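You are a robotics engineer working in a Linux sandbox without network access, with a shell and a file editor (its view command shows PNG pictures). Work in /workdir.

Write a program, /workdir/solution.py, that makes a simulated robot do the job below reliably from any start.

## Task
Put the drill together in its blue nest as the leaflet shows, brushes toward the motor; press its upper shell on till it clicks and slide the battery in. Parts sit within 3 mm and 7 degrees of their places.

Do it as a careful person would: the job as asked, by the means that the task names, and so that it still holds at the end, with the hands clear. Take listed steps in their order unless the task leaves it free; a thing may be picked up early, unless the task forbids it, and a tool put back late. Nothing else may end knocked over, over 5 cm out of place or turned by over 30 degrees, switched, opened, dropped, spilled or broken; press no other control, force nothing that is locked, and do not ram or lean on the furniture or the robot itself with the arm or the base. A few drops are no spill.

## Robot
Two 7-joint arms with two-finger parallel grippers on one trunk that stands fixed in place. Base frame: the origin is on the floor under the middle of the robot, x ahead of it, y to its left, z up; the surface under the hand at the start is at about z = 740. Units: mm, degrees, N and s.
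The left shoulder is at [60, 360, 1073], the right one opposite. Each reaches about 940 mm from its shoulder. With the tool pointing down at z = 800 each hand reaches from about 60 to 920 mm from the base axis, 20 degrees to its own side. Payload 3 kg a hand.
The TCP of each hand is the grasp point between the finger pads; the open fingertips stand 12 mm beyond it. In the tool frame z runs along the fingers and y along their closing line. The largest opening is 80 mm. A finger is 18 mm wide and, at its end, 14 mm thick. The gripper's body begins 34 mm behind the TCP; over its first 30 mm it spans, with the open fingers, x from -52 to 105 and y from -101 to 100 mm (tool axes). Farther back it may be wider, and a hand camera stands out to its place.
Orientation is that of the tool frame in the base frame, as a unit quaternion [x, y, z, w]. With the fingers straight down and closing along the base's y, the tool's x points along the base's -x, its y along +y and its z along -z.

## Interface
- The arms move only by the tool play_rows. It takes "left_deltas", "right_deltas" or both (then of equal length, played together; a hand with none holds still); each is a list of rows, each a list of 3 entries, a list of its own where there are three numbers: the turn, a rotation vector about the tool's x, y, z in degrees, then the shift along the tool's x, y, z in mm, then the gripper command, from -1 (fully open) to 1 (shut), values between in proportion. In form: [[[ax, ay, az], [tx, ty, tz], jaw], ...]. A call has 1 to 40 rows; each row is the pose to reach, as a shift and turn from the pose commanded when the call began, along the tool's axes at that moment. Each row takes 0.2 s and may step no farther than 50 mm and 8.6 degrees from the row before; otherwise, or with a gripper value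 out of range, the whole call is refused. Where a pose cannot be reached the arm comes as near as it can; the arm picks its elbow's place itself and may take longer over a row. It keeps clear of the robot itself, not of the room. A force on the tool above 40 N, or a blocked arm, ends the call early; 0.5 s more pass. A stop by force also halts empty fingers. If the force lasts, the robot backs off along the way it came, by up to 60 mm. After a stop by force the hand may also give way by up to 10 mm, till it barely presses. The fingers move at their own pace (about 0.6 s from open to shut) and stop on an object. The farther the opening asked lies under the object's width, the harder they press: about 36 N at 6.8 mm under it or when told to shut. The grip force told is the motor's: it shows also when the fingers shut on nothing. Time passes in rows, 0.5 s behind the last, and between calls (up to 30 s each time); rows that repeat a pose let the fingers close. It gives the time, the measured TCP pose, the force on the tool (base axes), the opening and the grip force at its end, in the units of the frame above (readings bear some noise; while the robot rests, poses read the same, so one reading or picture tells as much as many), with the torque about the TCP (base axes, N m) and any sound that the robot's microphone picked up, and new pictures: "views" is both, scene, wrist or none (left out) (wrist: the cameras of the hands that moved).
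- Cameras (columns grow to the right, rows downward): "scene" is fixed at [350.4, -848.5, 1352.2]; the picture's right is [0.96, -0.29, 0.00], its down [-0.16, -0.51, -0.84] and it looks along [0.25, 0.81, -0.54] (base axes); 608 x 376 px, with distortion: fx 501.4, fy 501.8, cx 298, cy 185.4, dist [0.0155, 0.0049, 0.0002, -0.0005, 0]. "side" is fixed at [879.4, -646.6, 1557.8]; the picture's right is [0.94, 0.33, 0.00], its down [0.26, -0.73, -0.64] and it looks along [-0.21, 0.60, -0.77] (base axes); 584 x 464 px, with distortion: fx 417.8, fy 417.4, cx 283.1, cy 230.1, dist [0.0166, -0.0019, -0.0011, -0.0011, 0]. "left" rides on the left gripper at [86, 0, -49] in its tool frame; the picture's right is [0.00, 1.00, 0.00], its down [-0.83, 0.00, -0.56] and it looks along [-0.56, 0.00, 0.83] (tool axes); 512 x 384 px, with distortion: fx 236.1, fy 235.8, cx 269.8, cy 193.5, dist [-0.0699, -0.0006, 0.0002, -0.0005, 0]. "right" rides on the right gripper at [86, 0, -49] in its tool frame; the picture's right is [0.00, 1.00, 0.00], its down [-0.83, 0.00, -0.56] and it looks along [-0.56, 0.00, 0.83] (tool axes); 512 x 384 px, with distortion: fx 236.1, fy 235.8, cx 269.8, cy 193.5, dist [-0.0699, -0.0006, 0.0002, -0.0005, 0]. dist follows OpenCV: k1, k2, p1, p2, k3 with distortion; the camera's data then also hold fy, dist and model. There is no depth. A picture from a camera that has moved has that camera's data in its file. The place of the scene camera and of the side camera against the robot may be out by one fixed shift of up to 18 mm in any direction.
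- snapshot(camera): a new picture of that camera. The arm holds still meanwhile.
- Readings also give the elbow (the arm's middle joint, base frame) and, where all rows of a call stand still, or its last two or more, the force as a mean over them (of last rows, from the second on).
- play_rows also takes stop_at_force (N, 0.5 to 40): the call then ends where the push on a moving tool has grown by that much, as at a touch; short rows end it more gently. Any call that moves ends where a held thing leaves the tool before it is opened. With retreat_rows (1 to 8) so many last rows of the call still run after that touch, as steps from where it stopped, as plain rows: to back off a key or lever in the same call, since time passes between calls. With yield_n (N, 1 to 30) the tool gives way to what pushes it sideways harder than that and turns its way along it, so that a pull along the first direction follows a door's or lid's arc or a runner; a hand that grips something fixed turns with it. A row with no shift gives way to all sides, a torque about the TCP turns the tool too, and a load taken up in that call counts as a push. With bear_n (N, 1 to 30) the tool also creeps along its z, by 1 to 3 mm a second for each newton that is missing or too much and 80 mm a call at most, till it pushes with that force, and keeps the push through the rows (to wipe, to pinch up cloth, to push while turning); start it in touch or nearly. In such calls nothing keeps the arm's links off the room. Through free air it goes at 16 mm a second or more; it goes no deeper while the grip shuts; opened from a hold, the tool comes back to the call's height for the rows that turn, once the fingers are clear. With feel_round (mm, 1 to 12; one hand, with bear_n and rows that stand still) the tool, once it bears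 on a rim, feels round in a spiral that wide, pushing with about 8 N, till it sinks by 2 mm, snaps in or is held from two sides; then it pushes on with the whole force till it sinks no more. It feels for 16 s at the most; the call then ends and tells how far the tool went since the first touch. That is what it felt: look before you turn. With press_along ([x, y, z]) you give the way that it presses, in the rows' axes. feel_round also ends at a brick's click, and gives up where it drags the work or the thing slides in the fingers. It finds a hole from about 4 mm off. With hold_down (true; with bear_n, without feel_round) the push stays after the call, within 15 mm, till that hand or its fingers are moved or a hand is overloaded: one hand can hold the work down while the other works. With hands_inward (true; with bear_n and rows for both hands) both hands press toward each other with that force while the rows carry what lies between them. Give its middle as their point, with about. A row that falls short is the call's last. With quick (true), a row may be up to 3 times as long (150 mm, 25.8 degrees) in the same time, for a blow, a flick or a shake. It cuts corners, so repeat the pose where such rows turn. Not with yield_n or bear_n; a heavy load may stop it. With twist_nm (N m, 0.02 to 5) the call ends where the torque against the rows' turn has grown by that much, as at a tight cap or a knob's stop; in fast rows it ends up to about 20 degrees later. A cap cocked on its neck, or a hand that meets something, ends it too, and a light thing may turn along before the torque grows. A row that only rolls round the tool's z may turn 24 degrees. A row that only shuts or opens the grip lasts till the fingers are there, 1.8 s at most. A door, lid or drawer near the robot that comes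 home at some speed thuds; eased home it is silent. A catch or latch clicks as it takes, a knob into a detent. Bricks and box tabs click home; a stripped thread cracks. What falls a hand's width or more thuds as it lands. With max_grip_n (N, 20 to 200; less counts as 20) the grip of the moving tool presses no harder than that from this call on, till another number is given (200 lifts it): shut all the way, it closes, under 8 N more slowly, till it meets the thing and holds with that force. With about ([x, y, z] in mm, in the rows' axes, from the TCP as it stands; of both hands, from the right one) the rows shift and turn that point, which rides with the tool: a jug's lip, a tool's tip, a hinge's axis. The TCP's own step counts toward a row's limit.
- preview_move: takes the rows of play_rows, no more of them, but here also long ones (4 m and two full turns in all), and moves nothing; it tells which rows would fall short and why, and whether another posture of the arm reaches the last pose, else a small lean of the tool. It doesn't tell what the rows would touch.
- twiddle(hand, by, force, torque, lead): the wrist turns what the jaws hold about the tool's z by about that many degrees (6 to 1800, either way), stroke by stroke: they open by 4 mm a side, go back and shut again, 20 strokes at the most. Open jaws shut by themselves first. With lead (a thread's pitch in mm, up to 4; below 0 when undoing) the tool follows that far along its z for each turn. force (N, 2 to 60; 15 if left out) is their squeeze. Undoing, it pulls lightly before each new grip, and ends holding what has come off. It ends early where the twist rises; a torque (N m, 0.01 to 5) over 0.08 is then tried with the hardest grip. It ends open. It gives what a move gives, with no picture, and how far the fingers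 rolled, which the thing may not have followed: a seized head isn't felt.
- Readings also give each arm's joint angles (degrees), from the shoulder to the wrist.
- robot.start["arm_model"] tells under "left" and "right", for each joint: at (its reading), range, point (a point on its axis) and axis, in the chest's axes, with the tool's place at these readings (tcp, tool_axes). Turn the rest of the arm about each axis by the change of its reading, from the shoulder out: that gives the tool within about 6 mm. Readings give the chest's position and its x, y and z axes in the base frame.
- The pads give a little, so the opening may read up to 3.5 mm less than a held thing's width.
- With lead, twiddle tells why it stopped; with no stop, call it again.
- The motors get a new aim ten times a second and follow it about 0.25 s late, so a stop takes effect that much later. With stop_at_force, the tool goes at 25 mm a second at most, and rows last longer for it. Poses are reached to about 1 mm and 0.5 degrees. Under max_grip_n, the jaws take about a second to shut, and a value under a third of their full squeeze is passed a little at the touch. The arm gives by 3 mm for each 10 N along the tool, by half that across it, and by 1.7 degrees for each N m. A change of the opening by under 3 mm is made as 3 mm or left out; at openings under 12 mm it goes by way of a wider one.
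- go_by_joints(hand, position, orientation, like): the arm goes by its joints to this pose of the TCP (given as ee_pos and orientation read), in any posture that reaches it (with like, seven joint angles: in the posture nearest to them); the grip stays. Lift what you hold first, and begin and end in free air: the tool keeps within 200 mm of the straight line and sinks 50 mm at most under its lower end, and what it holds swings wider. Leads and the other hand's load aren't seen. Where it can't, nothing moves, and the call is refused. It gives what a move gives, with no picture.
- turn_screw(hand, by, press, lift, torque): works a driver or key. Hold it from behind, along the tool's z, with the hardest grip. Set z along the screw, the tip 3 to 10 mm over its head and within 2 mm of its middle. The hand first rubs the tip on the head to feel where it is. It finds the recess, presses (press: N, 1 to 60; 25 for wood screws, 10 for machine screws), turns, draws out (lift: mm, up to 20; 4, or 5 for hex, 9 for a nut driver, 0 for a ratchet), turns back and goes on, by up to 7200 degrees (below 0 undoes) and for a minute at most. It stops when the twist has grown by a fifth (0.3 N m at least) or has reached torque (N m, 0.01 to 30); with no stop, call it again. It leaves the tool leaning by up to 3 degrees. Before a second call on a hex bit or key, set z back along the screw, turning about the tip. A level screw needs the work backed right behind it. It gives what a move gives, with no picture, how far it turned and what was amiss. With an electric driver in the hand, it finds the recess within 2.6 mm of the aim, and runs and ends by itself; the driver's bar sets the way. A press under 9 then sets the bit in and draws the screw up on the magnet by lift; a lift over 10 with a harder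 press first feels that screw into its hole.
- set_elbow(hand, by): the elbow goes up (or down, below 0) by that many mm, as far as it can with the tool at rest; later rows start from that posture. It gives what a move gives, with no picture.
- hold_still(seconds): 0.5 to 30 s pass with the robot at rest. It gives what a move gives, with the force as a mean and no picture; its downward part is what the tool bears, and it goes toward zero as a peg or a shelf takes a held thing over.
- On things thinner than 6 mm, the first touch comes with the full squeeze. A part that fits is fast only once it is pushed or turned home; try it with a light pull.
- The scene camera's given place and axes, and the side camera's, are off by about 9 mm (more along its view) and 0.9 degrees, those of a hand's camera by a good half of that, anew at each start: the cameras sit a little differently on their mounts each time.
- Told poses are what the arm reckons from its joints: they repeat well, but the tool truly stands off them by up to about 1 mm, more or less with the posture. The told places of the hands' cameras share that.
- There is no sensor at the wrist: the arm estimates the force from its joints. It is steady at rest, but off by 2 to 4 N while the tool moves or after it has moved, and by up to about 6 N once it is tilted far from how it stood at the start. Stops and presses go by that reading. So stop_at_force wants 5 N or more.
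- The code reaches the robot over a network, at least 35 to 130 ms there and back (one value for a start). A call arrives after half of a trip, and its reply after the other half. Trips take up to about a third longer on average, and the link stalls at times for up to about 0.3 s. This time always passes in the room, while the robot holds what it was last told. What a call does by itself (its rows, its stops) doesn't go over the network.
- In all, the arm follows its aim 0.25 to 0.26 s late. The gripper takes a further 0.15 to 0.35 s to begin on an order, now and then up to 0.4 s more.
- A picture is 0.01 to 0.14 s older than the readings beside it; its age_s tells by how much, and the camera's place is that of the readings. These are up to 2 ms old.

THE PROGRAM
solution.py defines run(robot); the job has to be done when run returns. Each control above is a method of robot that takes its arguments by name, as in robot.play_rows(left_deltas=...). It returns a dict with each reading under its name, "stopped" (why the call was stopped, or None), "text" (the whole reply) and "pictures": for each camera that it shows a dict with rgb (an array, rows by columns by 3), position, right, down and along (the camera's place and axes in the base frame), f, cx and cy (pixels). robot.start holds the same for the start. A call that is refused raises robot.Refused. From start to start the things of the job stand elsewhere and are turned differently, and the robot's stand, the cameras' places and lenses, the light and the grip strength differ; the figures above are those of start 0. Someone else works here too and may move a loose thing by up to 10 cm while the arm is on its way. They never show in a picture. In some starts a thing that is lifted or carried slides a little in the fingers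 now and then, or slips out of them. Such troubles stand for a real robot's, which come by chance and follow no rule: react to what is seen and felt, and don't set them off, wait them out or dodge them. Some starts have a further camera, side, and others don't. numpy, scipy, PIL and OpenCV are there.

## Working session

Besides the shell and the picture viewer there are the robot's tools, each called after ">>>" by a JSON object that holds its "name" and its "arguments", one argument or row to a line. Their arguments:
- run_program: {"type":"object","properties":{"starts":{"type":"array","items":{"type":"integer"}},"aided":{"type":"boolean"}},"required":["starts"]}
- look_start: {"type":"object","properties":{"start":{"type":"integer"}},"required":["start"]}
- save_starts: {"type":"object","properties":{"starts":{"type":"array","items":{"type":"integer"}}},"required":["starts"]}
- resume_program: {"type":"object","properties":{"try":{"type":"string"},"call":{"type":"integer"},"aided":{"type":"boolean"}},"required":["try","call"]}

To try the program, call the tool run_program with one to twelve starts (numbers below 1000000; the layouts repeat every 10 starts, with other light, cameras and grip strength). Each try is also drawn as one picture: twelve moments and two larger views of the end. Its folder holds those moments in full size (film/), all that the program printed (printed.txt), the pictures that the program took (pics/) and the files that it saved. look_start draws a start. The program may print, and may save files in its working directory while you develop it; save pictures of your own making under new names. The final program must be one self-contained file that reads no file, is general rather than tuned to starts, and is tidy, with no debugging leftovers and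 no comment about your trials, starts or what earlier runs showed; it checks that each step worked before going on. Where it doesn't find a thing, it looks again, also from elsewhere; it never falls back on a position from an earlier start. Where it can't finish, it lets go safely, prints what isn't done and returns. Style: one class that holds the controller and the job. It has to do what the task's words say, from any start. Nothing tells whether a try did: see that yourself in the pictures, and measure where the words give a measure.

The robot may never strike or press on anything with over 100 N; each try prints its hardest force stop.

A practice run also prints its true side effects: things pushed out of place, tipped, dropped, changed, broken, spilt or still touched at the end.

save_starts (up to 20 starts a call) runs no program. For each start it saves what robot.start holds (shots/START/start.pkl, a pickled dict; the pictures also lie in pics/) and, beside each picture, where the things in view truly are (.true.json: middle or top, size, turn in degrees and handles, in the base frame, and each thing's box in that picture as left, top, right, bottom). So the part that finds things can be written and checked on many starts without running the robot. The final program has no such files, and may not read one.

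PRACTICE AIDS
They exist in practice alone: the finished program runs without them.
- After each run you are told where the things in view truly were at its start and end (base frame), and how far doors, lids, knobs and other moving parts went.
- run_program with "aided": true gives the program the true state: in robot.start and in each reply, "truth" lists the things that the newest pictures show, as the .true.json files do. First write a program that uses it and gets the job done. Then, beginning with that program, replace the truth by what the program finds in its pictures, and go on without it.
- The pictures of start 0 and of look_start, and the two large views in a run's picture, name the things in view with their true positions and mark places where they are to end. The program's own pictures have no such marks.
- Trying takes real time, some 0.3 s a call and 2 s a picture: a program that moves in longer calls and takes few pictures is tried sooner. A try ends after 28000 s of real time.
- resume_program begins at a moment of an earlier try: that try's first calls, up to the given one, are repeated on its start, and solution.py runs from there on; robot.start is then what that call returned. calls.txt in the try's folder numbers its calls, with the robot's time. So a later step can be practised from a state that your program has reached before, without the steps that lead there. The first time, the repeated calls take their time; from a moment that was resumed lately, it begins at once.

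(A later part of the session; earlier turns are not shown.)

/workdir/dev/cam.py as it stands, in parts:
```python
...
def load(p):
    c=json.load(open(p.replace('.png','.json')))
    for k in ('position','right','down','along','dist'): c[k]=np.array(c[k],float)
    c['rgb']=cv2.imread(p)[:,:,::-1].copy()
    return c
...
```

```bash
cd /workdir; cat src/b_models.py
```

```text
# ---------------------------------------------------------------- models

# Colour of each material against the table's, and how much darker its upright faces are.
PALETTE = {
    "table": (0.94, 0.94, 0.94, 0.2), "paper": (1.12, 1.12, 1.1, 0.1), "plate": (0.4, 0.5, 0.65, 0.2),
    "rim": (0.62, 0.55, 0.76, 0.6), "floor": (0.3, 0.26, 0.36, 0.2), "purple": (0.74, 0.66, 0.88, 0.35),
    "black": (0.3, 0.3, 0.3, 0.3), "steel": (0.78, 0.78, 0.78, 0.33), "grey": (0.8, 0.8, 0.83, 0.4),
    "white": (1.2, 1.2, 1.2, 0.4), "cream": (1.1, 1.08, 1.02, 0.4), "brown": (0.4, 0.34, 0.27, 0.2),
    "lens": (1.05, 1.0, 0.75, 0.2), "yellow": (1.1, 0.95, 0.34, 0.4), "brass": (0.8, 0.64, 0.31, 0.25),
    "gold": (0.83, 0.68, 0.37, 0.25), "orange": (1.1, 0.76, 0.33, 0.35), "copper": (0.67, 0.34, 0.14, 0.25),
    "red": (0.95, 0.31, 0.28, 0.4), "green": (0.34, 0.58, 0.39, 0.4), "blue": (0.38, 0.47, 0.78, 0.35),
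}
MATERIAL = {name: index for index, name in enumerate(PALETTE)}
COLOURS = np.array(list(PALETTE.values()))

# The shell's frame lies on the table under the middle of the barrel, x toward the filter.
HANDLE = pose((4, 0, 0), 10)
RIM = 30.0
SIDES = (-1, 1)


def wall(x, y, top=RIM):
    return [block("rim", x, y, (9, top))]


def pocket(x, y, a, b, top):
    return [solid for s in SIDES for solid in
            wall((x + s * a, x + s * (a - 1.1)), (y - b, y + b), top)
            + wall((x - a + 1.1, x + a - 1.1), (y + s * b, y + s * (b - 1.1)), top)]


def bend(x, y, first, last):
    return [("rim", np.array([(x + r * np.cos(a), y + r * np.sin(a), z) for r, n in ((7, 5), (4, 2))
                              for a in np.radians(np.linspace(first, last, n)) for z in (12, RIM)]))]


def notched(*stations):
    """Stretches of wall between stations with their heights: full and notched by turns."""
    return [(pair, 19.2 if i % 2 else RIM) for i, pair in enumerate(zip(stations, stations[1:]))]


def lower_shell():
    barrel = [block("floor", 68, 25, (6, 9))] + wall((67.9, 70.9), 21) + wall((36, 63.9), (-28, -25))
    barrel += pocket(61.8, 0, 5.5, 17.5, 26.6)
    for x, top in notched(-63.9, -50, -32, 63.9):
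        barrel += wall(x, (25, 28), top)
    for x, top in notched(-63.9, -59, -43, -19):
        barrel += wall(x, (-28, -25), top)
    handle = [block("floor", 22, (-149, -20), (6, 9.05))]
    for y, top in notched(-30, -32.4, -42.4, -52.4, -64.4, -144.2):
        handle += wall((-25, -22), y, top)
    for y, top in notched(-38, -127.8, -143):
        handle += wall((22, 25), y, top)
    for y, a, b in ((-58.4, 15.5, 15.5), (-81.9, 9, 9), (-97.15, 15.5, 6.76), (-109.85, 15.5, 7)):
        handle += pocket(0, y, a, b, 23.4)
    for s in SIDES:
        barrel += wall((-70.9, -67.9), (16.5 * s, 21 * s)) + pocket(40.9, 15.5 * s, 8.5, 8, 25.4)
        barrel += bend(63.9, 21 * s, 0, 90 * s) + bend(-63.9, 21 * s, 180, 180 - 90 * s)
        for x, y in ((-20.6, 22.85), (-2.6, 20.3), (23.4, 20.3)):
            barrel += wall((x - 1.6, x + 1.6), (y * s, 25 * s), RIM - 0.05)
        handle += bend(18 * s, -144.2, 90 * s - 90, 3 * s - 90)
    body = shape(barrel + placed(HANDLE, handle), 3)
    body.edges = body.edges[(body.edges[:, [8, 11]].max(1) > 0.9) & (body.edges[:, 2] > 15)]
    return body


def upper_shell():
    vents = [block("black", (x - 1.1, x + 1.1), 11.8, (20, 24.1)) for x in (36, 42, 48, 54)]
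    handle = [block("purple", 24.9, (-151, 0), (0, 23.98), 11.3, corner=7),
              block("black", 10.9, (-137.9, -49.4), (20, 24.1), corner=10.8)]
    return [block("purple", 70.8, 27.9, (0, 24), 11.3, corner=7),
            block("black", (-52, -2.1), 9.9, (20, 24.1))] + vents + placed(HANDLE, handle)


def wall_part(material, half, outer):
    """A part whose flanges straddle the shell's wall; its y points out of the shell."""
    return [block(material, half, (-4.35, outer), (0.4, 21), 1.3)] + [
        block(material, half + 2.9, (1.95 * s, 4.3 * s), (0.4, 9.6)) for s in SIDES]


def motor():
    axis = pose((0, 0, 18.1))
    return [drum("steel", axis, (-21.3, 16.8), (-20.3, 17.8), (19.9, 17.8), (20.9, 16.8)),
            drum("black", axis, (-9.1, 17.9), (8.7, 17.9)), drum("steel", axis, (-23.7, 3.7), (-19, 3.7)),
            drum("copper", axis, (19, 14.9), (21, 14.9)), drum("copper", axis, (20, 6.6), (35.3, 6.6)),
            drum("steel", axis, (36.5, 8.3), (43.8, 8.3))]


def gear_unit():
    axis = pose((0, 0, 20.7))
    return [drum("steel", axis, (13.9, 17.1), (18, 20.6), (59.9, 20.6), (60.9, 19.6)),
            drum("steel", axis, (-5, 16.1), (18, 16.1)), drum("black", axis, (55, 5.5), (61, 5.5)),
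            drum("black", axis, (-20.1, 19.1), (-19.1, 20.1), (1, 20.1), (2, 19.1)),
            drum("black", axis, (-25, 15), (-15, 15)),
            drum("black", axis, (-52.8, 15.7), (-49.8, 18.7), (-21.8, 18.7)),
            drum("steel", axis, (-56, 9), (-52.3, 14)), drum("steel", axis, (-62.6, 3), (-55, 4))]


def kind(name, solids, seats, grips, symmetry=360):
    """A sort of part. A grip is (x, y, z of the TCP, closing direction, width, weight against it)."""
    body = shape(solids)
    if body.radius > 40:
        body = shape(solids, 3)
    return Record(name=name, shape=body, seats=seats, grips=grips, symmetry=symmetry)


def kinds():
    """The parts in the leaflet's order; seats are poses in the shell's frame."""
    upright = pose(tilt=-90)
    return [
        kind("brush holder",
             [block("brass", 6, 5.5, (0, 24), 0.6, 1), block("black", 2.8, (0, 7.7), (8.3, 15.9)),
              block("black", 2.9, (-0.9, 5.1), (20, 24.1))],
             [pose((40.9, 15.5 * s, 18), 90 + 90 * s) for s in SIDES],
             [(0, 0, 25, 0, 12, 0)]),
        kind("dust filter",
             [block("cream", 3.5, 15, (0, 26), 0.8, 1)]
             + [block("brown", 3.55, (y - 1.85, y + 1.85), (4.2, 21.8)) for y in range(-10, 11, 5)],
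             [pose((61.8, 0, 17))], [(0, 0, 26, 90, 30, 0), (0, 0, 29.5, 0, 7, 1)], 180),
        kind("reversing lever", wall_part("yellow", 4.45, 11.3),
             [HANDLE @ pose((-23.5, -37.4, 19.2), 90)], [(0, 3.5, 23.8, 0, 9, 0), (0, 3.5, 23.8, 90, 15.6, 1)]),
        kind("work light",
             wall_part("white", 7.5, 6.4) + [drum("lens", pose((0, 0, 12), 90), (5, 4.5), (6.9, 4.5))],
             [pose((-51, -26.5, 19.2), 180)], [(0, 1, 23.8, 90, 11, 0), (0, 1, 23.8, 0, 15, 1)]),
        kind("speed slide",
             wall_part("red", 8.5, 6.4) + [block("red", (x - 0.5, x + 0.5), (5, 7), (6, 18)) for x in (-4, 0, 4)],
             [pose((-41, 26.5, 19.2))], [(0, 1, 23.8, 90, 11, 0), (0, 1, 23.8, 0, 17, 1)]),
        kind("belt clip", wall_part("steel", 7, 7.4) + [block("steel", (-29.8, 6.8), (5.6, 7.5), (7.2, 19.6))],
             [HANDLE @ pose((23.5, -135.4, 19.2), -90)], [(0, 1.5, 23.8, 90, 12, 0)]),
        kind("motor", motor(), [pose((11, 0, 11.9))], [(0, 0, 26.5, 90, 36, 0)]),
        kind("gear unit", gear_unit(), [pose((-75.3, 0, 9.3))], [(-10, 0, 23.2, 90, 40, 0)]),
        kind("terminal block",
             [block("grey", 13, 4.5, (0, 30), 1, 1)]
             + [block("gold", (4.55 * s, 9.45 * s), 4.6, (12.2, 30.05)) for s in SIDES],
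             [HANDLE @ pose((0, -109.85, 15))], [(0, 0, 28, 90, 9, 0), (0, 0, 28, 0, 26, 1)], 180),
        kind("control board",
             [block("green", 13, 4.2, (0, 32), 0.7, 1)]
             + [block(material, (2.65 * s, 9.35 * s), 4.35, z) for s in SIDES
                for material, z in (("black", (13, 24.6)), ("steel", (24.6, 29.3)))],
             [HANDLE @ pose((0, -97.15, 14))], [(0, 3.5 * s, 29, 0, 26, 0) for s in SIDES], 180),
        kind("capacitor",
             [drum("blue", upright, (0, 6.45), (29.4, 6.45), (30, 5.85)),
              drum("steel", upright, (28, 5.15), (30.1, 5.15))],
             [HANDLE @ pose((0, -81.9, 15))], [(0, 1.5, 28, 0, 13, 0)], 15),
        kind("trigger switch",
             [block("black", 12.95, 12.95, (0, 32), 0.6, 1.2), block("orange", (-28, -12), 5.55, (10.7, 21.5)),
              block("orange", (-36.9, -27), 12.9, (8.1, 24.9))],
             [HANDLE @ pose((0, -58.4, 14))], [(0, 0, 37.6, 0, 26, 0)]),
        kind("upper shell", upper_shell(), [pose((0, 0, RIM))],
             [(*apply(HANDLE, (0, -85, 14.5)), 10, 50, 0)]),
        kind("battery",
             [block("orange", 24.8, (-35.1, 0), (0, 48), 5, 5, 5.1), block("black", 16.9, (-2, 31.5), (9.2, 39.1)),
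              block("black", 16.8, (-27.5, -7.9), (45, 48.1))]
             + [block("gold", (3.85 * s, 10.1 * s), (18.4, 27.7), (35, 39.2)) for s in SIDES],
             [HANDLE @ pose((0, -151.5, 6))], [(0, -17.5, 32, 0, 50, 0)]),
    ]


def nest_plate():
    """The blue plate with its label and chuck rest, in the shell's frame."""
    return shape([block("plate", (-143.6, 86.4), (-189.5, 43.5), (0, 6)),
                  block("paper", (-126.9, -42.9), (-148, -123.8), (5, 6.5)),
                  block("paper", (-125.7, -111.7), 12, (5, 11))], 5)


def leaflet():
    """The tent card; its x runs from the foot of the printed face to the back."""
    face = pose(tilt=-LEAN)
    lines = [block("black", (x - 0.3, x + 0.3), 205, (0, 0.1)) for x in LINES]
    lines += [block("black", (LINES[0], LINES[-1]), (y - 0.3, y + 0.3), (0, 0.1)) for y in range(-205, 206, 82)]
    sides = [("paper", np.array([(x, y, z) for y in (-209, 209) for x, z in ((2, 0), (130, 0), (130, 175))], float))]
    return shape(placed(face, [block("paper", (0, 327), 210, (-1, 0))] + lines) + sides, 10)


LEAN = 54
LINES = (5, 100, 195, 290)


def hand_parts():
    """In the tool's frame: the gripper's body with its camera, and the finger on the side of +y."""
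    body = [("white", np.array([(a * x, b * 101, z) for x, z in ((21, -34), (33, -64), (33, -115))
                                for a in SIDES for b in SIDES], float)),
            block("black", (-54, 0), 20, (-88, -43)), block("black", (0, 80), 12, (-88, -56)),
            block("black", (72, 109), 20, (-88, -44)), block("white", 46, 92, (-165, -110)),
            block("white", 70, 70, (-290, -165))]
    knuckle = np.array([(9 * s, y, z) for s in SIDES for y, z in
                        ((0, 0), (14, 0), (0, -36), (27, -22), (27, -36))], float)
    return shape(body, 8), shape([block("black", 9, (0, 14), (-6, 11.5)), ("white", knuckle)], 3)
```

```bash
cd /workdir; cat src/c_vision.py src/d_search.py
```

```text
# ---------------------------------------------------------------- pictures

def straighten(picture):
    """A picture without lens distortion, coloured against the table, with its valid pixels."""
    rows, columns = picture["rgb"].shape[:2]
    lens = np.array([[picture["f"], 0, picture["cx"]], [0, picture.get("fy", picture["f"]), picture["cy"]], [0, 0, 1]])
    wide = lens + [[0, 0, 40], [0, 0, 24], [0, 0, 0]]
    source, _ = cv2.initUndistortRectifyMap(lens, np.array(picture.get("dist", np.zeros(5)), float), None, wide,
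                                            (columns + 80, rows + 24), cv2.CV_32FC2)
    image = cv2.remap(picture["rgb"].astype(np.float32), source, None, cv2.INTER_CUBIC, None, cv2.BORDER_REPLICATE)
    spots = picture["rgb"][:2 * rows // 3:4, ::4].reshape(-1, 3) + 1.0
    tint = np.log(spots[:, ::2] / spots[:, 1:2])
    usual, level = np.array([0.03, -0.1]), 150
    for radius in (0.15, 0.08, 0.05):
        plain = (length(tint - usual) < radius) & (spots[:, 1] > 70)
        if plain.sum() > 200:
            usual, level = np.median(tint[plain], axis=0), np.percentile(spots[plain, 1], 70)
    image /= level * np.exp([usual[0], 0, usual[1]])
    valid = np.pad(((source > 3) & (source < (columns - 4, rows - 4))).all(2)[1:-1, 1:-1], 1)
    axes = Rotation.from_matrix(np.array([picture["right"], picture["down"], picture["along"]]).T)
    return Record(image=np.maximum(image, 0), valid=valid, focal=wide[[0, 1], [0, 1]], centre=wide[:2, 2],
                  told=nudge(np.r_[picture["position"], axes.as_rotvec(degrees=True)]))


def project(view, points):
    local = (points - view.pose[:3, 3]) @ view.pose[:3, :3]
    return local[..., :2] / np.maximum(local[..., 2:], 1e-3) * view.focal + view.centre


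def rays(view, pixels):
    return np.c_[(pixels - view.centre) / view.focal, np.ones(len(pixels))] @ view.pose[:3, :3].T


def sample(image, pixels):
    """Interpolated picture values at a two-dimensional array of pixels."""
    return cv2.remap(image, pixels.astype(np.float32), None, cv2.INTER_LINEAR, borderMode=cv2.BORDER_REPLICATE)


def flat_index(view, pixels):
    """Index of the nearest pixel; what lies outside falls on the invalid border."""
    rows, columns = view.valid.shape
    return (np.clip(pixels[..., 1] + 0.5, 0, rows - 1).astype(np.int32) * columns
            + np.clip(pixels[..., 0] + 0.5, 0, columns - 1).astype(np.int32))


def in_frame(view, pixels):
    return view.valid.ravel()[flat_index(view, pixels)]


def shaded(material, normal):
    return COLOURS[material, :3] * (1 - COLOURS[material, 3:4] * (1 - normal[:, 2:]))


def outline(item, eye, scene, crease=0.5):
    """The edge samples of a thing that show from eye, with the colour step expected across each."""
    edges = item.shape.edges
    towards = apply(inverse(item.pose), eye) - edges[:, :3]
    one, two = dot(towards, edges[:, 6:9]) > 0, dot(towards, edges[:, 9:12]) > 0
    edges = edges[(one != two) | (one & (dot(edges[:, 6:9], edges[:, 9:12]) < crease))]
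    points, along = apply(item.pose, edges[:, :3]), edges[:, 3:6] @ item.pose[:3, :3].T
    distance = length(points - eye)
    shows = cast(scene, eye, points)[0] > 1 - 0.3 / distance
    points, along, distance, size = points[shows], along[shows], distance[shows], edges[shows, 12]
    across = unit(np.cross(points - eye, along))
    (share_a, material_a, normal_a), (share_b, material_b, normal_b) = (
        cast(scene, eye, points + side * across) for side in (0.35, -0.35))
    alike = material_a == material_b
    flush = alike & (dot(normal_a, normal_b) > crease) & (
        abs(np.minimum(share_a, 9) - np.minimum(share_b, 9)) * distance < 2.5)
    step = shaded(material_a, normal_a) - shaded(material_b, normal_b)
    step[(material_a < 0) | (material_b < 0) | (length(step) < 0.45)] = 0
    size = size * length(np.cross(unit(points - eye), along))
    return Record(points=points[~flush], across=across[~flush], step=unit(step[~flush]), size=size[~flush])


def profiles(item, view, scene, reach):
    """Edge strength along the normal of each shown edge sample, in half pixels out to reach."""
    edge = outline(item, view.pose[:3, 3], scene)
    pixels = project(view, edge.points)
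    keep = in_frame(view, pixels)
    if not keep.any():
        return None
    points, pixels, step = edge.points[keep], pixels[keep], edge.step[keep]
    slopes = np.stack([project(view, points + 0.1 * axis) - pixels for axis in np.eye(3)], -1) * 10
    along = np.cross(edge.across[keep], unit(points - view.pose[:3, 3]))
    tangent = unit(dot(slopes, along[:, None]))
    normal = tangent[:, ::-1] * [1, -1]
    normal *= np.sign(dot(normal, dot(slopes, edge.across[keep][:, None])))[:, None]
    offsets = np.arange(-reach - 1, reach + 1.1, 0.5)
    line = pixels[:, None] + offsets[:, None] * normal[:, None]
    colours = sum(sample(view.image, line + k * tangent[:, None]) for k in (-1, 0, 1)) / 3
    change = (colours[:, 2:] - colours[:, :-2]) / (colours[:, 2:] + colours[:, :-2] + 0.5).mean(2, keepdims=True)
    strength = np.where(step.any(1)[:, None], np.maximum(dot(change, step[:, None]), 0), length(change))
    gradient = (slopes * normal[..., None]).sum(1)
    return Record(points=points, gradient=gradient, strength=strength, offsets=offsets[1:-1],
                  size=edge.size[keep] * length(gradient))


def peaks(profile):
    """Offset in pixels of the best edge on each profile, and how much it is to be trusted."""
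    strength, offsets = profile.strength, profile.offsets
    before, here, after = strength[:, :-2], strength[:, 1:-1], strength[:, 2:]
    merit = here * ((here >= before) & (here > after)) * np.exp(-0.5 * (offsets[1:-1] / offsets[-2]) ** 2)
    rows, best = np.arange(len(merit)), merit.argmax(1)
    a, b, c = before[rows, best], here[rows, best], after[rows, best]
    offset = offsets[1:-1][best] + 0.25 * np.clip((c - a) / np.maximum(2 * b - a - c, 1e-9), -1, 1)
    trust = np.clip((merit.max(1) - 0.02) / 0.08, 0, 1)
    return offset, trust * np.minimum(profile.size, 3) / 3


def levers(profile, frame):
    """Pixel shift of each edge sample for each of the six small motions of a frame."""
    gradient = profile.gradient @ frame[:3, :3]
    return np.c_[gradient, np.radians(np.cross(apply(inverse(frame), profile.points), gradient))]


def solve(rows, offsets, trust, stiffness, strain, scale):
    """Robust least squares step under a prior, and its covariance."""
    step = np.zeros(rows.shape[1])
    for widen in (3, 2, 1, 1, 1):
        weight = trust / (1 + ((offsets - rows @ step) / (scale * widen)) ** 2) / 0.5 ** 2
        normal = (rows.T * weight) @ rows + np.diag(stiffness)
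        step = np.linalg.solve(normal, rows.T @ (weight * offsets) - stiffness * strain)
    return step, np.linalg.inv(normal)


def refine(item, views, scene, freedom, reaches=(4, 2.5, 1.5, 1.5)):
    """Fit a thing's pose to the edges in views; freedom is the prior's spread along its own axes.

    Returns the share of its outline that lies on picture edges, and the pose's spread.
    """
    start, stiffness = item.pose, 1 / np.maximum(freedom, 1e-3) ** 2
    support, spread = 0.0, np.array(freedom, float)
    for reach in reaches:
        found = [profiles(item, view, [item] + scene + view.near, reach) for view in views]
        found = [profile for profile in found if profile]
        if not found:
            break
        rows = np.concatenate([levers(profile, item.pose) for profile in found])
        offsets, trust = np.concatenate([peaks(profile) for profile in found], axis=1)
        step, covariance = solve(rows, offsets, trust, stiffness, six(inverse(start) @ item.pose), reach / 4)
        item.pose = item.pose @ nudge(step)
        whole = sum(np.minimum(profile.size, 3).sum() / 3 for profile in found)
        support = trust @ (abs(offsets - rows @ step) < 0.8) / whole
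        spread = np.sqrt(np.diag(covariance))
    return support, spread


# ---------------------------------------------------------------- searching

EDGE, RING = -1, -2


def tints(colours):
    """Red and blue against green, and brightness, all as logarithms."""
    logs = np.log(colours + 0.08)
    return np.stack([logs[..., 0] - logs[..., 1], logs[..., 2] - logs[..., 1], logs.mean(-1)], -1)


def likeness(features, material):
    """How usual tints are for a material: its hue is steady, its depth and brightness less so."""
    usual = tints(COLOURS[material, :3] * (1 - COLOURS[material, 3] / 2))
    depth, hue = length(usual[:2]), np.arctan2(usual[1], usual[0])
    spread = np.array([0.035 + 0.28 * depth, 0.03 + 0.03 * depth, 0.38 if material else 0.2])
    scaled = (features - usual.astype(np.float32)) @ (pose(yaw=np.degrees(hue))[:3, :3] / spread).astype(np.float32)
    return np.exp(-0.5 * dot(scaled, scaled)) / spread.prod()


def cover(view, items):
    """The pixels that the things hide."""
    mask = np.zeros(view.valid.shape, np.uint8)
    for item in items:
        for points in item.shape.solids:
            pixels = np.clip(project(view, apply(item.pose, points)), -5000, 5000)
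            cv2.fillConvexPoly(mask, cv2.convexHull(pixels.astype(np.int32)), 1)
    return cv2.dilate(mask, np.ones((5, 5), np.uint8)) > 0


def evidence(view, hidden):
    """Maps of a picture for searching, leaving out what the hidden things cover.

    An edge is a complex number whose angle is twice that of its normal.
    """
    smooth = cv2.GaussianBlur(view.image, None, 0.6)
    features = tints(smooth)
    level = cv2.medianBlur(np.clip(features[::4, ::4, 2] * 100 + 150, 100, 180).astype(np.uint8), 15)
    features[..., 2] -= cv2.resize((level.astype(np.float32) - 150) / 100, view.valid.shape[::-1])
    dx, dy = (cv2.Sobel(np.log(smooth + 0.25), cv2.CV_32F, a, 1 - a, scale=1 / 8) for a in (1, 0))
    doubled = ((dx + 1j * dy) ** 2).sum(2)
    size = np.sqrt(abs(doubled))
    strength = np.clip((size - 0.012) / (1.4 * cv2.blur(size, (7, 7)) + 0.015), 0, 1)
    table = likeness(features, MATERIAL["table"])
    return Record(view=view, features=features, table=table, odds={}, blurred={},
                  ground=0.85 * table + 0.05 * likeness(features, MATERIAL["plate"]) + 0.2,
                  edges=doubled / (size ** 2 + 1e-9) * strength,
                  busy=cv2.blur(np.maximum(strength, table < 1), (9, 9)),
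                  free=view.valid & ~cover(view, hidden + view.near))


def odds(maps, material):
    """For each pixel, the log odds of a material against the background."""
    if material not in maps.odds:
        chance = 0.9 * likeness(maps.features, material) + 0.03 * maps.table + 0.2
        maps.odds[material] = (np.log(chance / maps.ground) / 5).astype(np.float16).ravel()
    return maps.odds[material]


def blurred(maps, blur):
    if blur not in maps.blurred:
        real, imaginary = (cv2.GaussianBlur(part * maps.free, None, blur) for part in (maps.edges.real, maps.edges.imag))
        maps.blurred[blur] = ((real + 1j * imaginary) * np.hypot(1, blur)).astype(np.complex64).ravel()
    return maps.blurred[blur]


def spaced(rows, count, weight):
    """So many of the rows, spread by their weights (column 6), which then sum to weight."""
    chosen = rows[np.searchsorted(np.cumsum(rows[:, 6]), (np.arange(count) + 0.5) / count * rows[:, 6].sum())]
    chosen[:, 6] = weight / count
    return chosen


def template(body, towards):
    """Samples of a shape seen from a direction in its frame: edges, faces and a ring about it.

    Rows hold point, edge direction, weight and material (or EDGE or RING).
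    """
    key = tuple(np.round(5 * unit(towards)))
    if key not in body.templates:
        way = unit(np.array(key))
        item, eye = thing(body, np.eye(4)), body.middle + way * (150 + 2 * body.radius)
        edge = outline(item, eye, [item], 0.8)
        lines = np.c_[edge.points, np.cross(edge.across, way), edge.size, np.full(len(edge.size), EDGE)]
        faces = body.faces[body.faces[:, 3:6] @ way > 0.1]
        faces = faces[::1 + len(faces) // 300]
        faces = faces[cast([item], eye, faces[:, :3])[0] > 0.9999]
        faces[:, 6] *= faces[:, 3:6] @ way
        side = unit(np.cross(way, [0.3, 0.2, 0.1]))
        outward = np.array([side * np.cos(a) + np.cross(way, side) * np.sin(a) for a in np.arange(16) * np.pi / 8])
        ring = body.corners[(outward @ body.corners.T).argmax(1)] + 9 * outward
        body.templates[key] = np.concatenate([spaced(lines, 80, 0.7), spaced(faces, 48, 0.3),
                                              np.c_[ring, outward, np.full((16, 2), [0.5 / 16, RING])]])
    return body.templates[key]


def scores(maps, body, centres, turns, blur=0.5):
    """How well a shape fits a picture, for each place of its middle and each turn."""
    view = maps.view
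    eye, axes = view.pose[:3, 3], view.pose[:3, :3]
    stride = 2 if blur > 1 else 1
    rows = np.array([template(body, (eye - centres.mean(0)) @ turn)[::stride] for turn in turns])
    to_camera = turns.transpose(0, 2, 1) @ axes
    local = (((centres - eye) @ axes).astype(np.float32)[:, None, None]
             + ((rows[..., :3] - body.middle) @ to_camera).astype(np.float32))
    index = flat_index(view, local[..., :2] / np.maximum(local[..., 2:], 1) * view.focal + view.centre)
    mean, along = local.mean(0), rows[..., 3:6] @ to_camera
    tangent = unit(along[..., :2] * mean[..., 2:] - mean[..., :2] * along[..., 2:])
    values = np.empty(index.shape, np.float32)
    for material in np.unique(rows[..., 7]).astype(int):
        mine = rows[..., 7] == material
        if material == EDGE:
            values[:, mine] = -(blurred(maps, blur)[index[:, mine]] * (tangent[mine] @ [1, -1j]) ** 2).real
        elif material == RING:
            values[:, mine] = -maps.busy.ravel()[index[:, mine]]
        else:
            values[:, mine] = odds(maps, material)[index[:, mine]]
    return stride * dot(values * maps.free.ravel()[index], rows[..., 6])


def best_maps(atlas, point, count=3):
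    """The pictures that show a point best."""
    around = point + 10 * np.r_[np.eye(3), -np.eye(3), np.zeros((3, 3))]
    shown = [maps.free.ravel()[flat_index(maps.view, project(maps.view, around))].mean() for maps in atlas]
    order = np.argsort([length(maps.view.pose[:3, 3] - point) + 300 * (1 - share) for maps, share in zip(atlas, shown)])
    return [atlas[i] for i in order if shown[i] > 0.4][:count]


def grid(centre, reach, pitch):
    """Points on a level grid about a centre."""
    x, y = (np.arange(-(r // pitch), r // pitch + 1) * pitch for r in np.broadcast_to(reach, 2))
    return centre + np.stack(np.broadcast_arrays(x[:, None], y, 0.0), -1).reshape(-1, 3)


def yawed(turn, angles):
    return np.array([pose(yaw=angle)[:3, :3] @ turn for angle in angles])


def centred(body, place, turn):
    frame = np.eye(4)
    frame[:3, :3], frame[:3, 3] = turn, place - turn @ body.middle
    return frame


def candidates(body, atlas, centres, turns, pitch, count):
    """The best few (place, turn) pairs of a coarse search."""
    seen = busy = 0
    for maps in atlas:
        index = flat_index(maps.view, project(maps.view, centres))
        seen = seen + maps.free.ravel()[index]
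        busy = busy + maps.free.ravel()[index] * (maps.busy.ravel()[index] > 0.1)
    centres = centres[(busy > 0) & (busy >= 0.6 * seen)]
    tiles, found = np.unique(centres // (10 * pitch), axis=0, return_inverse=True)[1].ravel(), []
    for tile in set(tiles):
        places = centres[tiles == tile]
        chosen = best_maps(atlas, places.mean(0))
        total = sum(scores(maps, body, places, turns,
                           1.5 if length(places[0] - maps.view.pose[:3, 3]) > 45 * pitch else 3) for maps in chosen)
        if chosen:
            total /= max(len(chosen), min(len(atlas), 2))
            found += [(total[i, j], places[i], turns[j]) for i, j in zip(*np.nonzero(total > 0.7 * total.max()))]
    best = []
    for _, place, turn in sorted(found, key=lambda entry: -entry[0]):
        rivals = [other for spot, other in best if length(place - spot) < max(3 * pitch, body.radius)]
        if len(rivals) < 3 and all(np.trace(turn.T @ other) < 2.4 for other in rivals):
            best.append((place, turn))
        if len(best) == count:
            break
    return best


def polish(body, atlas, place, turn, scene, pitch=4.0, sweep=15.0):
    """Search finely near a guess and fit the edges; the thing with its score, or None."""
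    chosen = best_maps(atlas, place)
    if not chosen:
        return None
    for reach, angle, blur in ((1.5 * pitch, sweep, 1.0), (0.5 * pitch, sweep / 3, 0.5)):
        places, turns = grid(place, reach, reach / 3.01), yawed(turn, np.linspace(-angle, angle, 7))
        total = sum(scores(maps, body, places, turns, blur) for maps in chosen)
        i, j = np.unravel_index(total.argmax(), total.shape)
        place, turn = places[i], turns[j]
    item, up = thing(body, centred(body, place, turn)), abs(turn[2])
    refine(item, [maps.view for maps in chosen], scene, np.r_[2 - 1.7 * up, 5 * up], (2.5, 1.5))
    item.score = sum(scores(maps, body, middle(item)[None], item.pose[None, :3, :3]).item()
                     for maps in chosen) / max(len(chosen), min(len(atlas), 2))
    return item


def identify(body, atlas, centres, turns, scene, pitch, count=8):
    """The best match of a shape among places of its middle and turns, or None."""
    items = [polish(body, atlas, place, turn, scene, pitch)
             for place, turn in candidates(body, atlas, centres, turns, pitch, count)]
    return max(filter(None, items), key=lambda item: item.score, default=None)
```

```bash
cd /workdir; cat dev/lib.py dev/t14.py; cat solution.py
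```

```text
import sys,pickle,time,glob,os; sys.path.insert(0,'/workdir/dev')
for f in sorted(glob.glob('/workdir/src/[a-d]_*.py')): exec(open(f).read())
np.set_printoptions(suppress=True,linewidth=170,precision=2)
import cam
NAMES={'brass brush holder':'brush holder','dust filter':'dust filter','yellow reversing lever':'reversing lever','white work light':'work light','red speed slide':'speed slide','belt clip':'belt clip','drill motor':'motor','gear unit with chuck':'gear unit','grey terminal block':'terminal block','green control board':'control board','blue capacitor':'capacitor','trigger switch':'trigger switch','upper drill shell':'upper shell','drill battery':'battery'}
KINDS={k.name:k for k in kinds()}; LOWER=lower_shell(); PLATE=nest_plate(); LEAF=leaflet(); BODY,FINGER=hand_parts()
table=thing(shape([block('table',(250,1100),(-900,600),(700,740))],200),np.eye(4))
MOUNT=np.array([[0,-.8270,-.5622,85.8],[1,0,0,0],[0,-.5622,.8270,-48.7],[0,0,0,1]])
def truepose(t,body): return pose((*t['centre'][:2],740),t['yaw'])@pose((*-body.middle[:2],0))
def mkview(c,x=np.zeros(6),gap=80):
    v=straighten(c); v.pose=v.told@nudge(x); v.tool=v.told@inverse(MOUNT)
    v.near=[thing(FINGER,v.tool@pose(yaw=a)@pose((0,gap/2,0))) for a in(0,180)]; return v
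def rgb(v): return np.clip(v.image[:,:,::-1]*150,0,255).astype(np.uint8)
def overlay(it,v,scene,half,n=250,dots=True,text=''):
    c=middle(it); d=unit(c-v.pose[:3,3]); r=unit(np.cross(d,[0,0,1.])); dn=np.cross(d,r); g=np.mgrid[-1:1:n*1j,-1:1:n*1j]*half
    im=cv2.remap(rgb(v),project(v,c+g[1][...,None]*r+g[0][...,None]*dn).astype(np.float32),None,cv2.INTER_CUBIC)
    if dots:
        e=outline(it,v.pose[:3,3],[it]+scene+v.near); q=e.points-v.pose[:3,3]; q=q/(q@d)[:,None]*length(c-v.pose[:3,3])
        for a,b,s in zip(q@r,q@dn,e.step): cv2.circle(im,(int((a/half+1)*(n-1)*2),int((b/half+1)*(n-1)*2)),3,(0,255,0) if s.any() else (255,255,0),-1,cv2.LINE_AA,2)
    if text: cv2.putText(im,text,(2,12),0,.42,(0,0,255),1)
    return im
def draw(v,its,scene=[]):
    im=rgb(v).copy()
    for it in its:
        for p in project(v,outline(it,v.pose[:3,3],its+scene).points): cv2.circle(im,tuple(np.int32(np.clip(p*4,-9999,9999))),3,(0,255,0),-1,cv2.LINE_AA,2)
    return im
def sheet(ims,n,name='m'):
    ims=list(ims)+[ims[0]*0]*(-len(ims)%n); cv2.imwrite(f'/workdir/pics/{name}.png',np.vstack([np.hstack(ims[i:i+n]) for i in range(0,len(ims),n)]))
def calib(vs,T,reaches=(12,8,5,3,2,1.5)):
    x=np.zeros(6); it=thing(PLATE,T); sh=thing(LOWER,T)
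    for reach in reaches:
        rows=[];O=[]
        for v in vs:
            v.pose=v.told@nudge(x)
            for k,t in enumerate((it,sh)):
                p=profiles(t,v,[it,sh,table]+v.near,reach)
                if not p: continue
                L=levers(p,t.pose); rows.append(np.c_[-levers(p,v.pose),L,L*(k==0)]); O.append(peaks(p))
        rows=np.concatenate(rows); o,t=np.concatenate(O,1)
        st,cov=solve(rows,o,t,1/np.array([5,5,5,1,1,1]+[5,5,.01,.01,.01,.5]+[.3,.3,.01,.01,.01,.1])**2,np.r_[x,np.zeros(6),six(inverse(sh.pose)@it.pose)],reach/4)
        x=six(nudge(x)@nudge(st[:6])); it.pose=it.pose@nudge(st[6:12]+st[12:]); sh.pose=sh.pose@nudge(st[6:12])
    for v in vs: v.pose=v.told@nudge(x)
    return x,it,sh,np.median(abs(o-rows@st)[t>.5]),np.sqrt(np.diag(cov))
def data8(s):
    C=pickle.load(open('/workdir/dev/cal8.pkl','rb')); L=cam.loadlog(f'/workdir/runs/008_start{s}/log.pkl'); tr=[]
    for t,h,c,o in L:
        for x in o['truth']:
            if not any(y['name']==x['name'] and length(np.subtract(y['centre'],x['centre']))<15 for y in tr): tr.append(x)
    vs=[mkview(c,C[s,h][0],o['state'][h+'_finger_gap']) for t,h,c,o in L if t=='over']
    parts=[Record(kind=KINDS[NAMES[t['name']]],shape=KINDS[NAMES[t['name']]].shape,pose=truepose(t,KINDS[NAMES[t['name']]].shape)) for t in tr if t['name'] in NAMES]
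    leaf=[t for t in tr if 'leaflet' in t['name']][0]
    return vs,parts,[thing(LOWER,C[s,'right'][1]),thing(PLATE,C[s,'right'][1])],leaf
exec(open('dev/lib.py').read())
ORDER=['upper shell','battery','gear unit','motor','trigger switch','control board','capacitor','speed slide','terminal block','dust filter','reversing lever','brush holder','brush holder','belt clip','work light']
def go(s):
    vs,parts,nest,leaf=data8(s); t0=time.time()
    lf=thing(LEAF,pose((leaf['centre'][0],leaf['centre'][1],740),leaf['yaw']+90)@pose((-96.5,0,0)))
    found=[]; out=[]; atlas=[evidence(v,[lf,nest[0]]) for v in vs]
    for name in ORDER:
        k=KINDS[name]; pitch=max(4,k.shape.radius/9); G=grid(np.array([655,nest[0].pose[1,3],740+k.shape.middle[2]]),(305,372),pitch)
        for it in found+nest+[lf]:
            q=apply(inverse(it.pose),G); q[:,2]=4 if it is nest[1] else 12; near=length(q-it.shape.middle)<it.shape.radius+10; near[near]=clearance(it.shape,q[near])<3; G=G[~near]
        it=identify(k.shape,atlas,G,yawed(np.eye(3),np.arange(0,k.symmetry,15 if k.shape.radius>40 else 22.5)),nest+[table],pitch)
        tr=min([p for p in parts if p.kind is k],key=lambda p:length(middle(p)-middle(it))); e=length(middle(tr)-middle(it)); a=(heading(it.pose)-heading(tr.pose)+k.symmetry/2)%k.symmetry-k.symmetry/2
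        out.append(f"{name[:5]} {it.score:.2f}"+(f" !!{e:.0f}mm {a:.0f}d {middle(it)[:2].round()}" if e>3 or (abs(a)>8 and k.symmetry>20) else '')); found.append(it)
        for m in atlas: m.free&=~cover(m.view,[it])
    print(s,'%.0fs'%(time.time()-t0),' '.join(out),flush=True)
if sys.argv[1]=='p':
    import cProfile,pstats; cProfile.run('go(0)','/tmp/p'); pstats.Stats('/tmp/p').sort_stats('cumtime').print_stats(18)
else:
    for s in map(int,sys.argv[1:]): go(s)
import numpy as np, cv2, pickle, time
from scipy.spatial.transform import Rotation as Rot
DOWN=np.diag([-1.,1.,-1.])
def tool(s):
    T=np.eye(4); T[:3,:3]=Rot.from_euler('ZY',s[3:5],degrees=True).as_matrix()@DOWN; T[:3,3]=s[:3]; return T
class B:
    def __init__(s,robot):
        s.r=robot; s.last=robot.start; s.jaw={'left':-1,'right':-1}; s.log=[]
        s.st={h:np.r_[robot.start[h+'_ee_pos'],0,0] for h in s.jaw}; s.aim={h:s.pose(h) for h in s.jaw}
    def pose(s,h):
        T=np.eye(4); T[:3,3]=s.last[h+'_ee_pos']; T[:3,:3]=Rot.from_quat(s.last[h+'_orientation']).as_matrix(); return T
    def move(s,h,st,jaw=None,step=45,astep=8,hold=1,**kw):
        st=np.array(st,float); d=st-s.st[h]
        if jaw is not None: s.jaw[h]=jaw
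        n=int(max(1,np.ceil(np.linalg.norm(d[:3])/step),np.ceil(np.linalg.norm(d[3:])/astep)))
        path=[tool(s.st[h]+d*i/n) for i in range(1,n+1)]; path+=[path[-1]]*hold
        for k in range(0,len(path),40):
            rows=[]
            for T in path[k:k+40]:
                D=np.linalg.inv(s.aim[h])@T
                rows.append([Rot.from_matrix(D[:3,:3]).as_rotvec(degrees=True).tolist(),D[:3,3].tolist(),s.jaw[h]])
            s.last=s.r.play_rows(**{h+'_deltas':rows},**kw); s.aim[h]=T
        s.st[h]=st; M=s.pose(h); e=M[:3,3]-T[:3,3]; a=Rot.from_matrix(M[:3,:3]@T[:3,:3].T).as_rotvec(degrees=True)
        if abs(e).max()>1.5 or abs(a).max()>.6 or s.last['stopped']:
            print(h,'to',np.round(st,1),'err',np.round(e,1),np.round(a,2),s.last['stopped'],'t',s.last['time']); s.aim[h]=M; s.st[h][:3]=M[:3,3]
        return s.last
    def shot(s,h,tag):
        o=s.r.snapshot(camera=h); o['state']={k:v for k,v in s.last.items() if k not in('pictures','truth')}
        s.log.append((tag,h,o)); return o
    def save(s,n='log.pkl'): pickle.dump(s.log,open(n,'wb'))
def run(robot):
    b=B(robot)
    c=[t for t in robot.start['truth'] if t['name'].startswith('lower')][0]['centre']
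    b.move('left',[400,480,1000,0,0])
    for h,sg,ys in (('right',1,(-360,-120)),('left',-1,(310,100))):
        for x,y in [(436,ys[0]),(611,ys[0]),(786,ys[0]),(786,ys[1]),(611,ys[1]),(436,ys[1])]:
            b.move(h,[x,y,890,0,0]); b.shot(h,'over')
        for yaw,z,jaw in ((-60,850,-1),(20,840,.5),(110,850,-1),(200,840,.5)):
            b.move(h,[c[0]-20,c[1]+20,z,sg*yaw,0],jaw=jaw,hold=2); b.shot(h,'calib')
        b.move(h,[400,-480*sg,1000,0,0],jaw=-1)
    b.save()
```

View /workdir/start0/pics/000_scene.png

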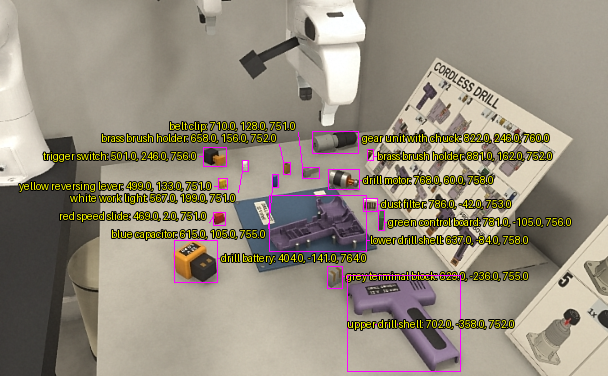

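```bash
cd /workdir; ls start0/pics shots/0 shots/0/pics runs/008_start0 | head -80; python3 -c "
import json;d=json.load(open('shots/0/pics/000_scene.true.json'));
for t in (d if isinstance(d,list) else d['things']): print({k:v for k,v in t.items() if k!='box'})"; cat dev/cam.py; ls pics | head -50
```

```text
runs/008_start0:
calls.txt
film
film.png
log.pkl
pics
printed.txt
solution.py

shots/0:
pics
start.pkl

shots/0/pics:
000_left.json
000_left.png
000_left.true.json
000_right.json
000_right.png
000_right.true.json
000_scene.json
000_scene.png
000_scene.true.json
000_side.json
000_side.png
000_side.true.json

start0/pics:
000_left.json
000_left.png
000_right.json
000_right.png
000_scene.json
000_scene.png
000_side.json
000_side.png
{'name': 'gear unit with chuck', 'centre': [822.0, 246.0, 760.0], 'size': [124.0, 41.0, 41.0], 'yaw': -173.0, 'tilt': 0, 'foot_top_z': [740.0, 781.0]}
{'name': 'drill motor', 'centre': [768.0, 60.0, 758.0], 'size': [67.0, 36.0, 36.0], 'yaw': -46.0, 'tilt': 0, 'foot_top_z': [740.0, 776.0]}
{'name': 'brass brush holder', 'centre': [658.0, 156.0, 752.0], 'size': [12.0, 13.0, 24.0], 'yaw': 26.0, 'tilt': 0, 'foot_top_z': [740.0, 764.0]}
{'name': 'brass brush holder', 'centre': [881.0, 162.0, 752.0], 'size': [12.0, 13.0, 24.0], 'yaw': 150.0, 'tilt': 0, 'foot_top_z': [740.0, 764.0]}
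{'name': 'dust filter', 'centre': [786.0, -42.0, 753.0], 'size': [7.0, 30.0, 26.0], 'yaw': 67.0, 'tilt': 0, 'foot_top_z': [740.0, 766.0]}
{'name': 'red speed slide', 'centre': [469.0, 2.0, 751.0], 'size': [23.0, 11.0, 21.0], 'yaw': -161.0, 'tilt': 0, 'foot_top_z': [740.0, 761.0]}
{'name': 'white work light', 'centre': [567.0, 199.0, 751.0], 'size': [21.0, 11.0, 21.0], 'yaw': 72.0, 'tilt': 0, 'foot_top_z': [740.0, 761.0]}
{'name': 'yellow reversing lever', 'centre': [499.0, 133.0, 751.0], 'size': [15.0, 16.0, 21.0], 'yaw': 116.0, 'tilt': 0, 'foot_top_z': [740.0, 761.0]}
{'name': 'belt clip', 'centre': [710.0, 128.0, 751.0], 'size': [40.0, 12.0, 21.0], 'yaw': -167.0, 'tilt': 0, 'foot_top_z': [740.0, 761.0]}
{'name': 'trigger switch', 'centre': [501.0, 246.0, 756.0], 'size': [51.0, 26.0, 32.0], 'yaw': 122.0, 'tilt': 0, 'foot_top_z': [740.0, 772.0]}
{'name': 'blue capacitor', 'centre': [615.0, 105.0, 755.0], 'size': [13.0, 13.0, 30.0], 'yaw': -46.0, 'tilt': 0, 'foot_top_z': [740.0, 770.0]}
{'name': 'green control board', 'centre': [781.0, -105.0, 756.0], 'size': [26.0, 8.0, 32.0], 'yaw': 65.0, 'tilt': 0, 'foot_top_z': [740.0, 772.0]}
{'name': 'grey terminal block', 'centre': [629.0, -236.0, 755.0], 'size': [26.0, 9.0, 30.0], 'yaw': 25.0, 'tilt': 0, 'foot_top_z': [740.0, 770.0]}
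{'name': 'drill battery', 'centre': [404.0, -141.0, 764.0], 'size': [50.0, 67.0, 48.0], 'yaw': -146.0, 'tilt': 0, 'foot_top_z': [740.0, 788.0]}
{'name': 'upper drill shell', 'centre': [702.0, -358.0, 752.0], 'size': [142.0, 180.0, 24.0], 'yaw': -6.0, 'tilt': 0, 'foot_top_z': [740.0, 764.0]}
{'name': 'lower drill shell', 'centre': [637.0, -84.0, 758.0], 'size': [142.0, 180.0, 24.0], 'yaw': -90.0, 'tilt': 0, 'foot_top_z': [746.0, 770.0]}
import numpy as np, cv2, json
def load(p):
    c=json.load(open(p.replace('.png','.json')))
    for k in ('position','right','down','along','dist'): c[k]=np.array(c[k],float)
    c['rgb']=cv2.imread(p)[:,:,::-1].copy()
    return c
def K(c): return np.array([[c['f'],0,c['cx']],[0,c['fy'],c['cy']],[0,0,1]])
def Rm(c): return np.array([c['right'],c['down'],c['along']])
def ray(c,uv):
    n=cv2.undistortPoints(np.array(uv,float).reshape(-1,1,2),K(c),c['dist']).reshape(-1,2)
    d=np.c_[n,np.ones(len(n))]@Rm(c)
    return d/np.linalg.norm(d,axis=1)[:,None]
def onz(c,uv,z):
    d=ray(c,uv); t=(z-c['position'][2])/d[:,2]
    return c['position']+d*t[:,None]
def proj(c,P):
    P=np.asarray(P,float); q=(P.reshape(-1,3)-c['position'])@Rm(c).T
    x=q[:,0]/q[:,2]; y=q[:,1]/q[:,2]; k1,k2,p1,p2,k3=c['dist']; r=x*x+y*y
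    s=1+k1*r+k2*r*r+k3*r**3
    u=x*s+2*p1*x*y+p2*(r+2*x*x); v=y*s+p1*(r+2*y*y)+2*p2*x*y
    return np.stack([u*c['f']+c['cx'],v*c['fy']+c['cy']],-1).reshape(P.shape[:-1]+(2,))
def tri(obs):
    A=np.zeros((3,3));b=np.zeros(3)
    for c,uv in obs:
        d=ray(c,[uv])[0]; M=np.eye(3)-np.outer(d,d); A+=M; b+=M@c['position']
    return np.linalg.solve(A,b)
from scipy.spatial.transform import Rotation as Rot
import pickle
def corr(c,x):
    """camera with mount correction x: shift (cam axes, mm), turn (cam axes, deg)"""
    R=Rm(c); U,_,V=np.linalg.svd(R); R=U@V
    d=dict(c); d['position']=c['position']+np.asarray(x[:3])@R
    R2=Rot.from_rotvec(x[3:6],degrees=True).as_matrix().T@R
    d['right'],d['down'],d['along']=R2
    return d
def ortho(c,x0,x1,y0,y1,z,s,interp=cv2.INTER_CUBIC):
    """top view: picture right = -y, picture up = +x"""
    X,Y=np.meshgrid(np.arange(x1,x0,-1/s),np.arange(y1,y0,-1/s),indexing='ij')
    P=np.stack([X,Y,np.full_like(X,z)],-1)
    uv=proj(c,P).astype(np.float32)
    q=(P-c['position'])@Rm(c).T
    bad=(q[...,2]<=1)|(np.hypot(q[...,0],q[...,1])>1.9*q[...,2])
    uv[bad]=-10
    return cv2.remap(c['rgb'],uv[...,0],uv[...,1],interp),uv
def loadlog(p): return [(t,h,o['pictures'][h],o) for t,h,o in pickle.load(open(p,'rb'))]
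l1.png
l2.png
leaf0.png
leaf1.png
leaf10.png
leaf11.png
leaf12.png
leaf13.png
leaf14.png
leaf15.png
leaf16.png
leaf2.png
leaf3.png
leaf4.png
leaf5.png
leaf6.png
leaf7.png
leaf8.png
leaf9.png
m.png
m1.png
m2.png
m_left.png
m_right.png
```

```bash
cd /workdir; ls pics; cat dev/leaf.py; python3 -c "
import cv2,glob
for f in sorted(glob.glob('pics/leaf*.png')): print(f,cv2.imread(f).shape)"; head -30 runs/008_start0/calls.txt; tail -30 runs/008_start0/printed.txt
```

```text
l1.png
l2.png
leaf0.png
leaf1.png
leaf10.png
leaf11.png
leaf12.png
leaf13.png
leaf14.png
leaf15.png
leaf16.png
leaf2.png
leaf3.png
leaf4.png
leaf5.png
leaf6.png
leaf7.png
leaf8.png
leaf9.png
m.png
m1.png
m2.png
m_left.png
m_right.png
import sys,pickle; sys.path.insert(0,'dev')
from cam import *
L=pickle.load(open('runs/004_start0/log.pkl','rb'))+pickle.load(open('runs/003_start0/log.pkl','rb'))
bot=np.array([845,0,740.]); top=np.array([1038,0,1005.]); u=(top-bot)/np.linalg.norm(top-bot)
cells=[]
for r,s in enumerate((240,148,56)):
  for k,y in enumerate((75,-5,-86,-167,-247)):
    g=np.mgrid[50:-50:-1/7,-47:47:1/7]
    P=bot+u*(s+g[0])[...,None]+np.array([0,1,0])*(y-g[1])[...,None]
    best=[]
    for i,(tag,h,o) in enumerate(L):
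        c=o['pictures'][h]
        uv=proj(c,P[::50,::50])
        if uv[...,0].min()<-20 or uv[...,0].max()>532 or uv[...,1].min()<-30 or uv[...,1].max()>300: continue
        if ((P[0,0]-c['position'])@c['along'])<0: continue
        m=np.zeros((384,512),np.uint8); m[262:,:190]=1; m[262:,358:]=1
        bad=m[np.clip(uv[...,1].astype(int),0,383),np.clip(uv[...,0].astype(int),0,511)].mean()
        best.append((np.ptp(uv[...,0])*np.ptp(uv[...,1])*(1-8*bad),i))
    i=max(best)[1]; c=L[i][2]['pictures'][L[i][1]]
    uv=proj(c,P).astype(np.float32)
    cells.append(cv2.remap(c['rgb'][:,:,::-1],uv[...,0],uv[...,1],cv2.INTER_CUBIC)); print(r,k,i,max(best)[0]**.5)
cv2.imwrite('pics/l1.png',np.vstack([np.hstack(cells[1:3]),np.hstack(cells[3:5])]))
cv2.imwrite('pics/l2.png',np.vstack([np.hstack(cells[5:8]),np.hstack(cells[8:11])]))
pics/leaf0.png (1152, 1536, 3)
pics/leaf1.png (1152, 1536, 3)
pics/leaf10.png (1152, 1536, 3)
pics/leaf11.png (1152, 1536, 3)
pics/leaf12.png (1152, 1536, 3)
pics/leaf13.png (1152, 1536, 3)
pics/leaf14.png (1152, 1536, 3)
pics/leaf15.png (1152, 1536, 3)
pics/leaf16.png (1152, 1536, 3)
pics/leaf2.png (1152, 1536, 3)
pics/leaf3.png (1152, 1536, 3)
pics/leaf4.png (1152, 1536, 3)
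pics/leaf5.png (1152, 1536, 3)
pics/leaf6.png (1152, 1536, 3)
pics/leaf7.png (1152, 1536, 3)
pics/leaf8.png (1152, 1536, 3)
pics/leaf9.png (1152, 1536, 3)
1 2.0 s play_rows
2 4.2 s play_rows
3 4.3 s snapshot
4 5.9 s play_rows
5 6.0 s snapshot
6 7.5 s play_rows
7 7.6 s snapshot
8 9.8 s play_rows
9 9.8 s snapshot
10 11.4 s play_rows
11 11.5 s snapshot
12 13.1 s play_rows
13 13.2 s snapshot
14 15.8 s play_rows
15 15.8 s snapshot
16 18.8 s play_rows
17 18.9 s snapshot
18 22.2 s play_rows
19 22.3 s snapshot
20 25.7 s play_rows
21 25.8 s snapshot
22 31.6 s play_rows
23 33.4 s play_rows
24 33.4 s snapshot
25 35.0 s play_rows
26 35.1 s snapshot
27 36.7 s play_rows
28 36.7 s snapshot
29 38.7 s play_rows
30 38.8 s snapshot
```

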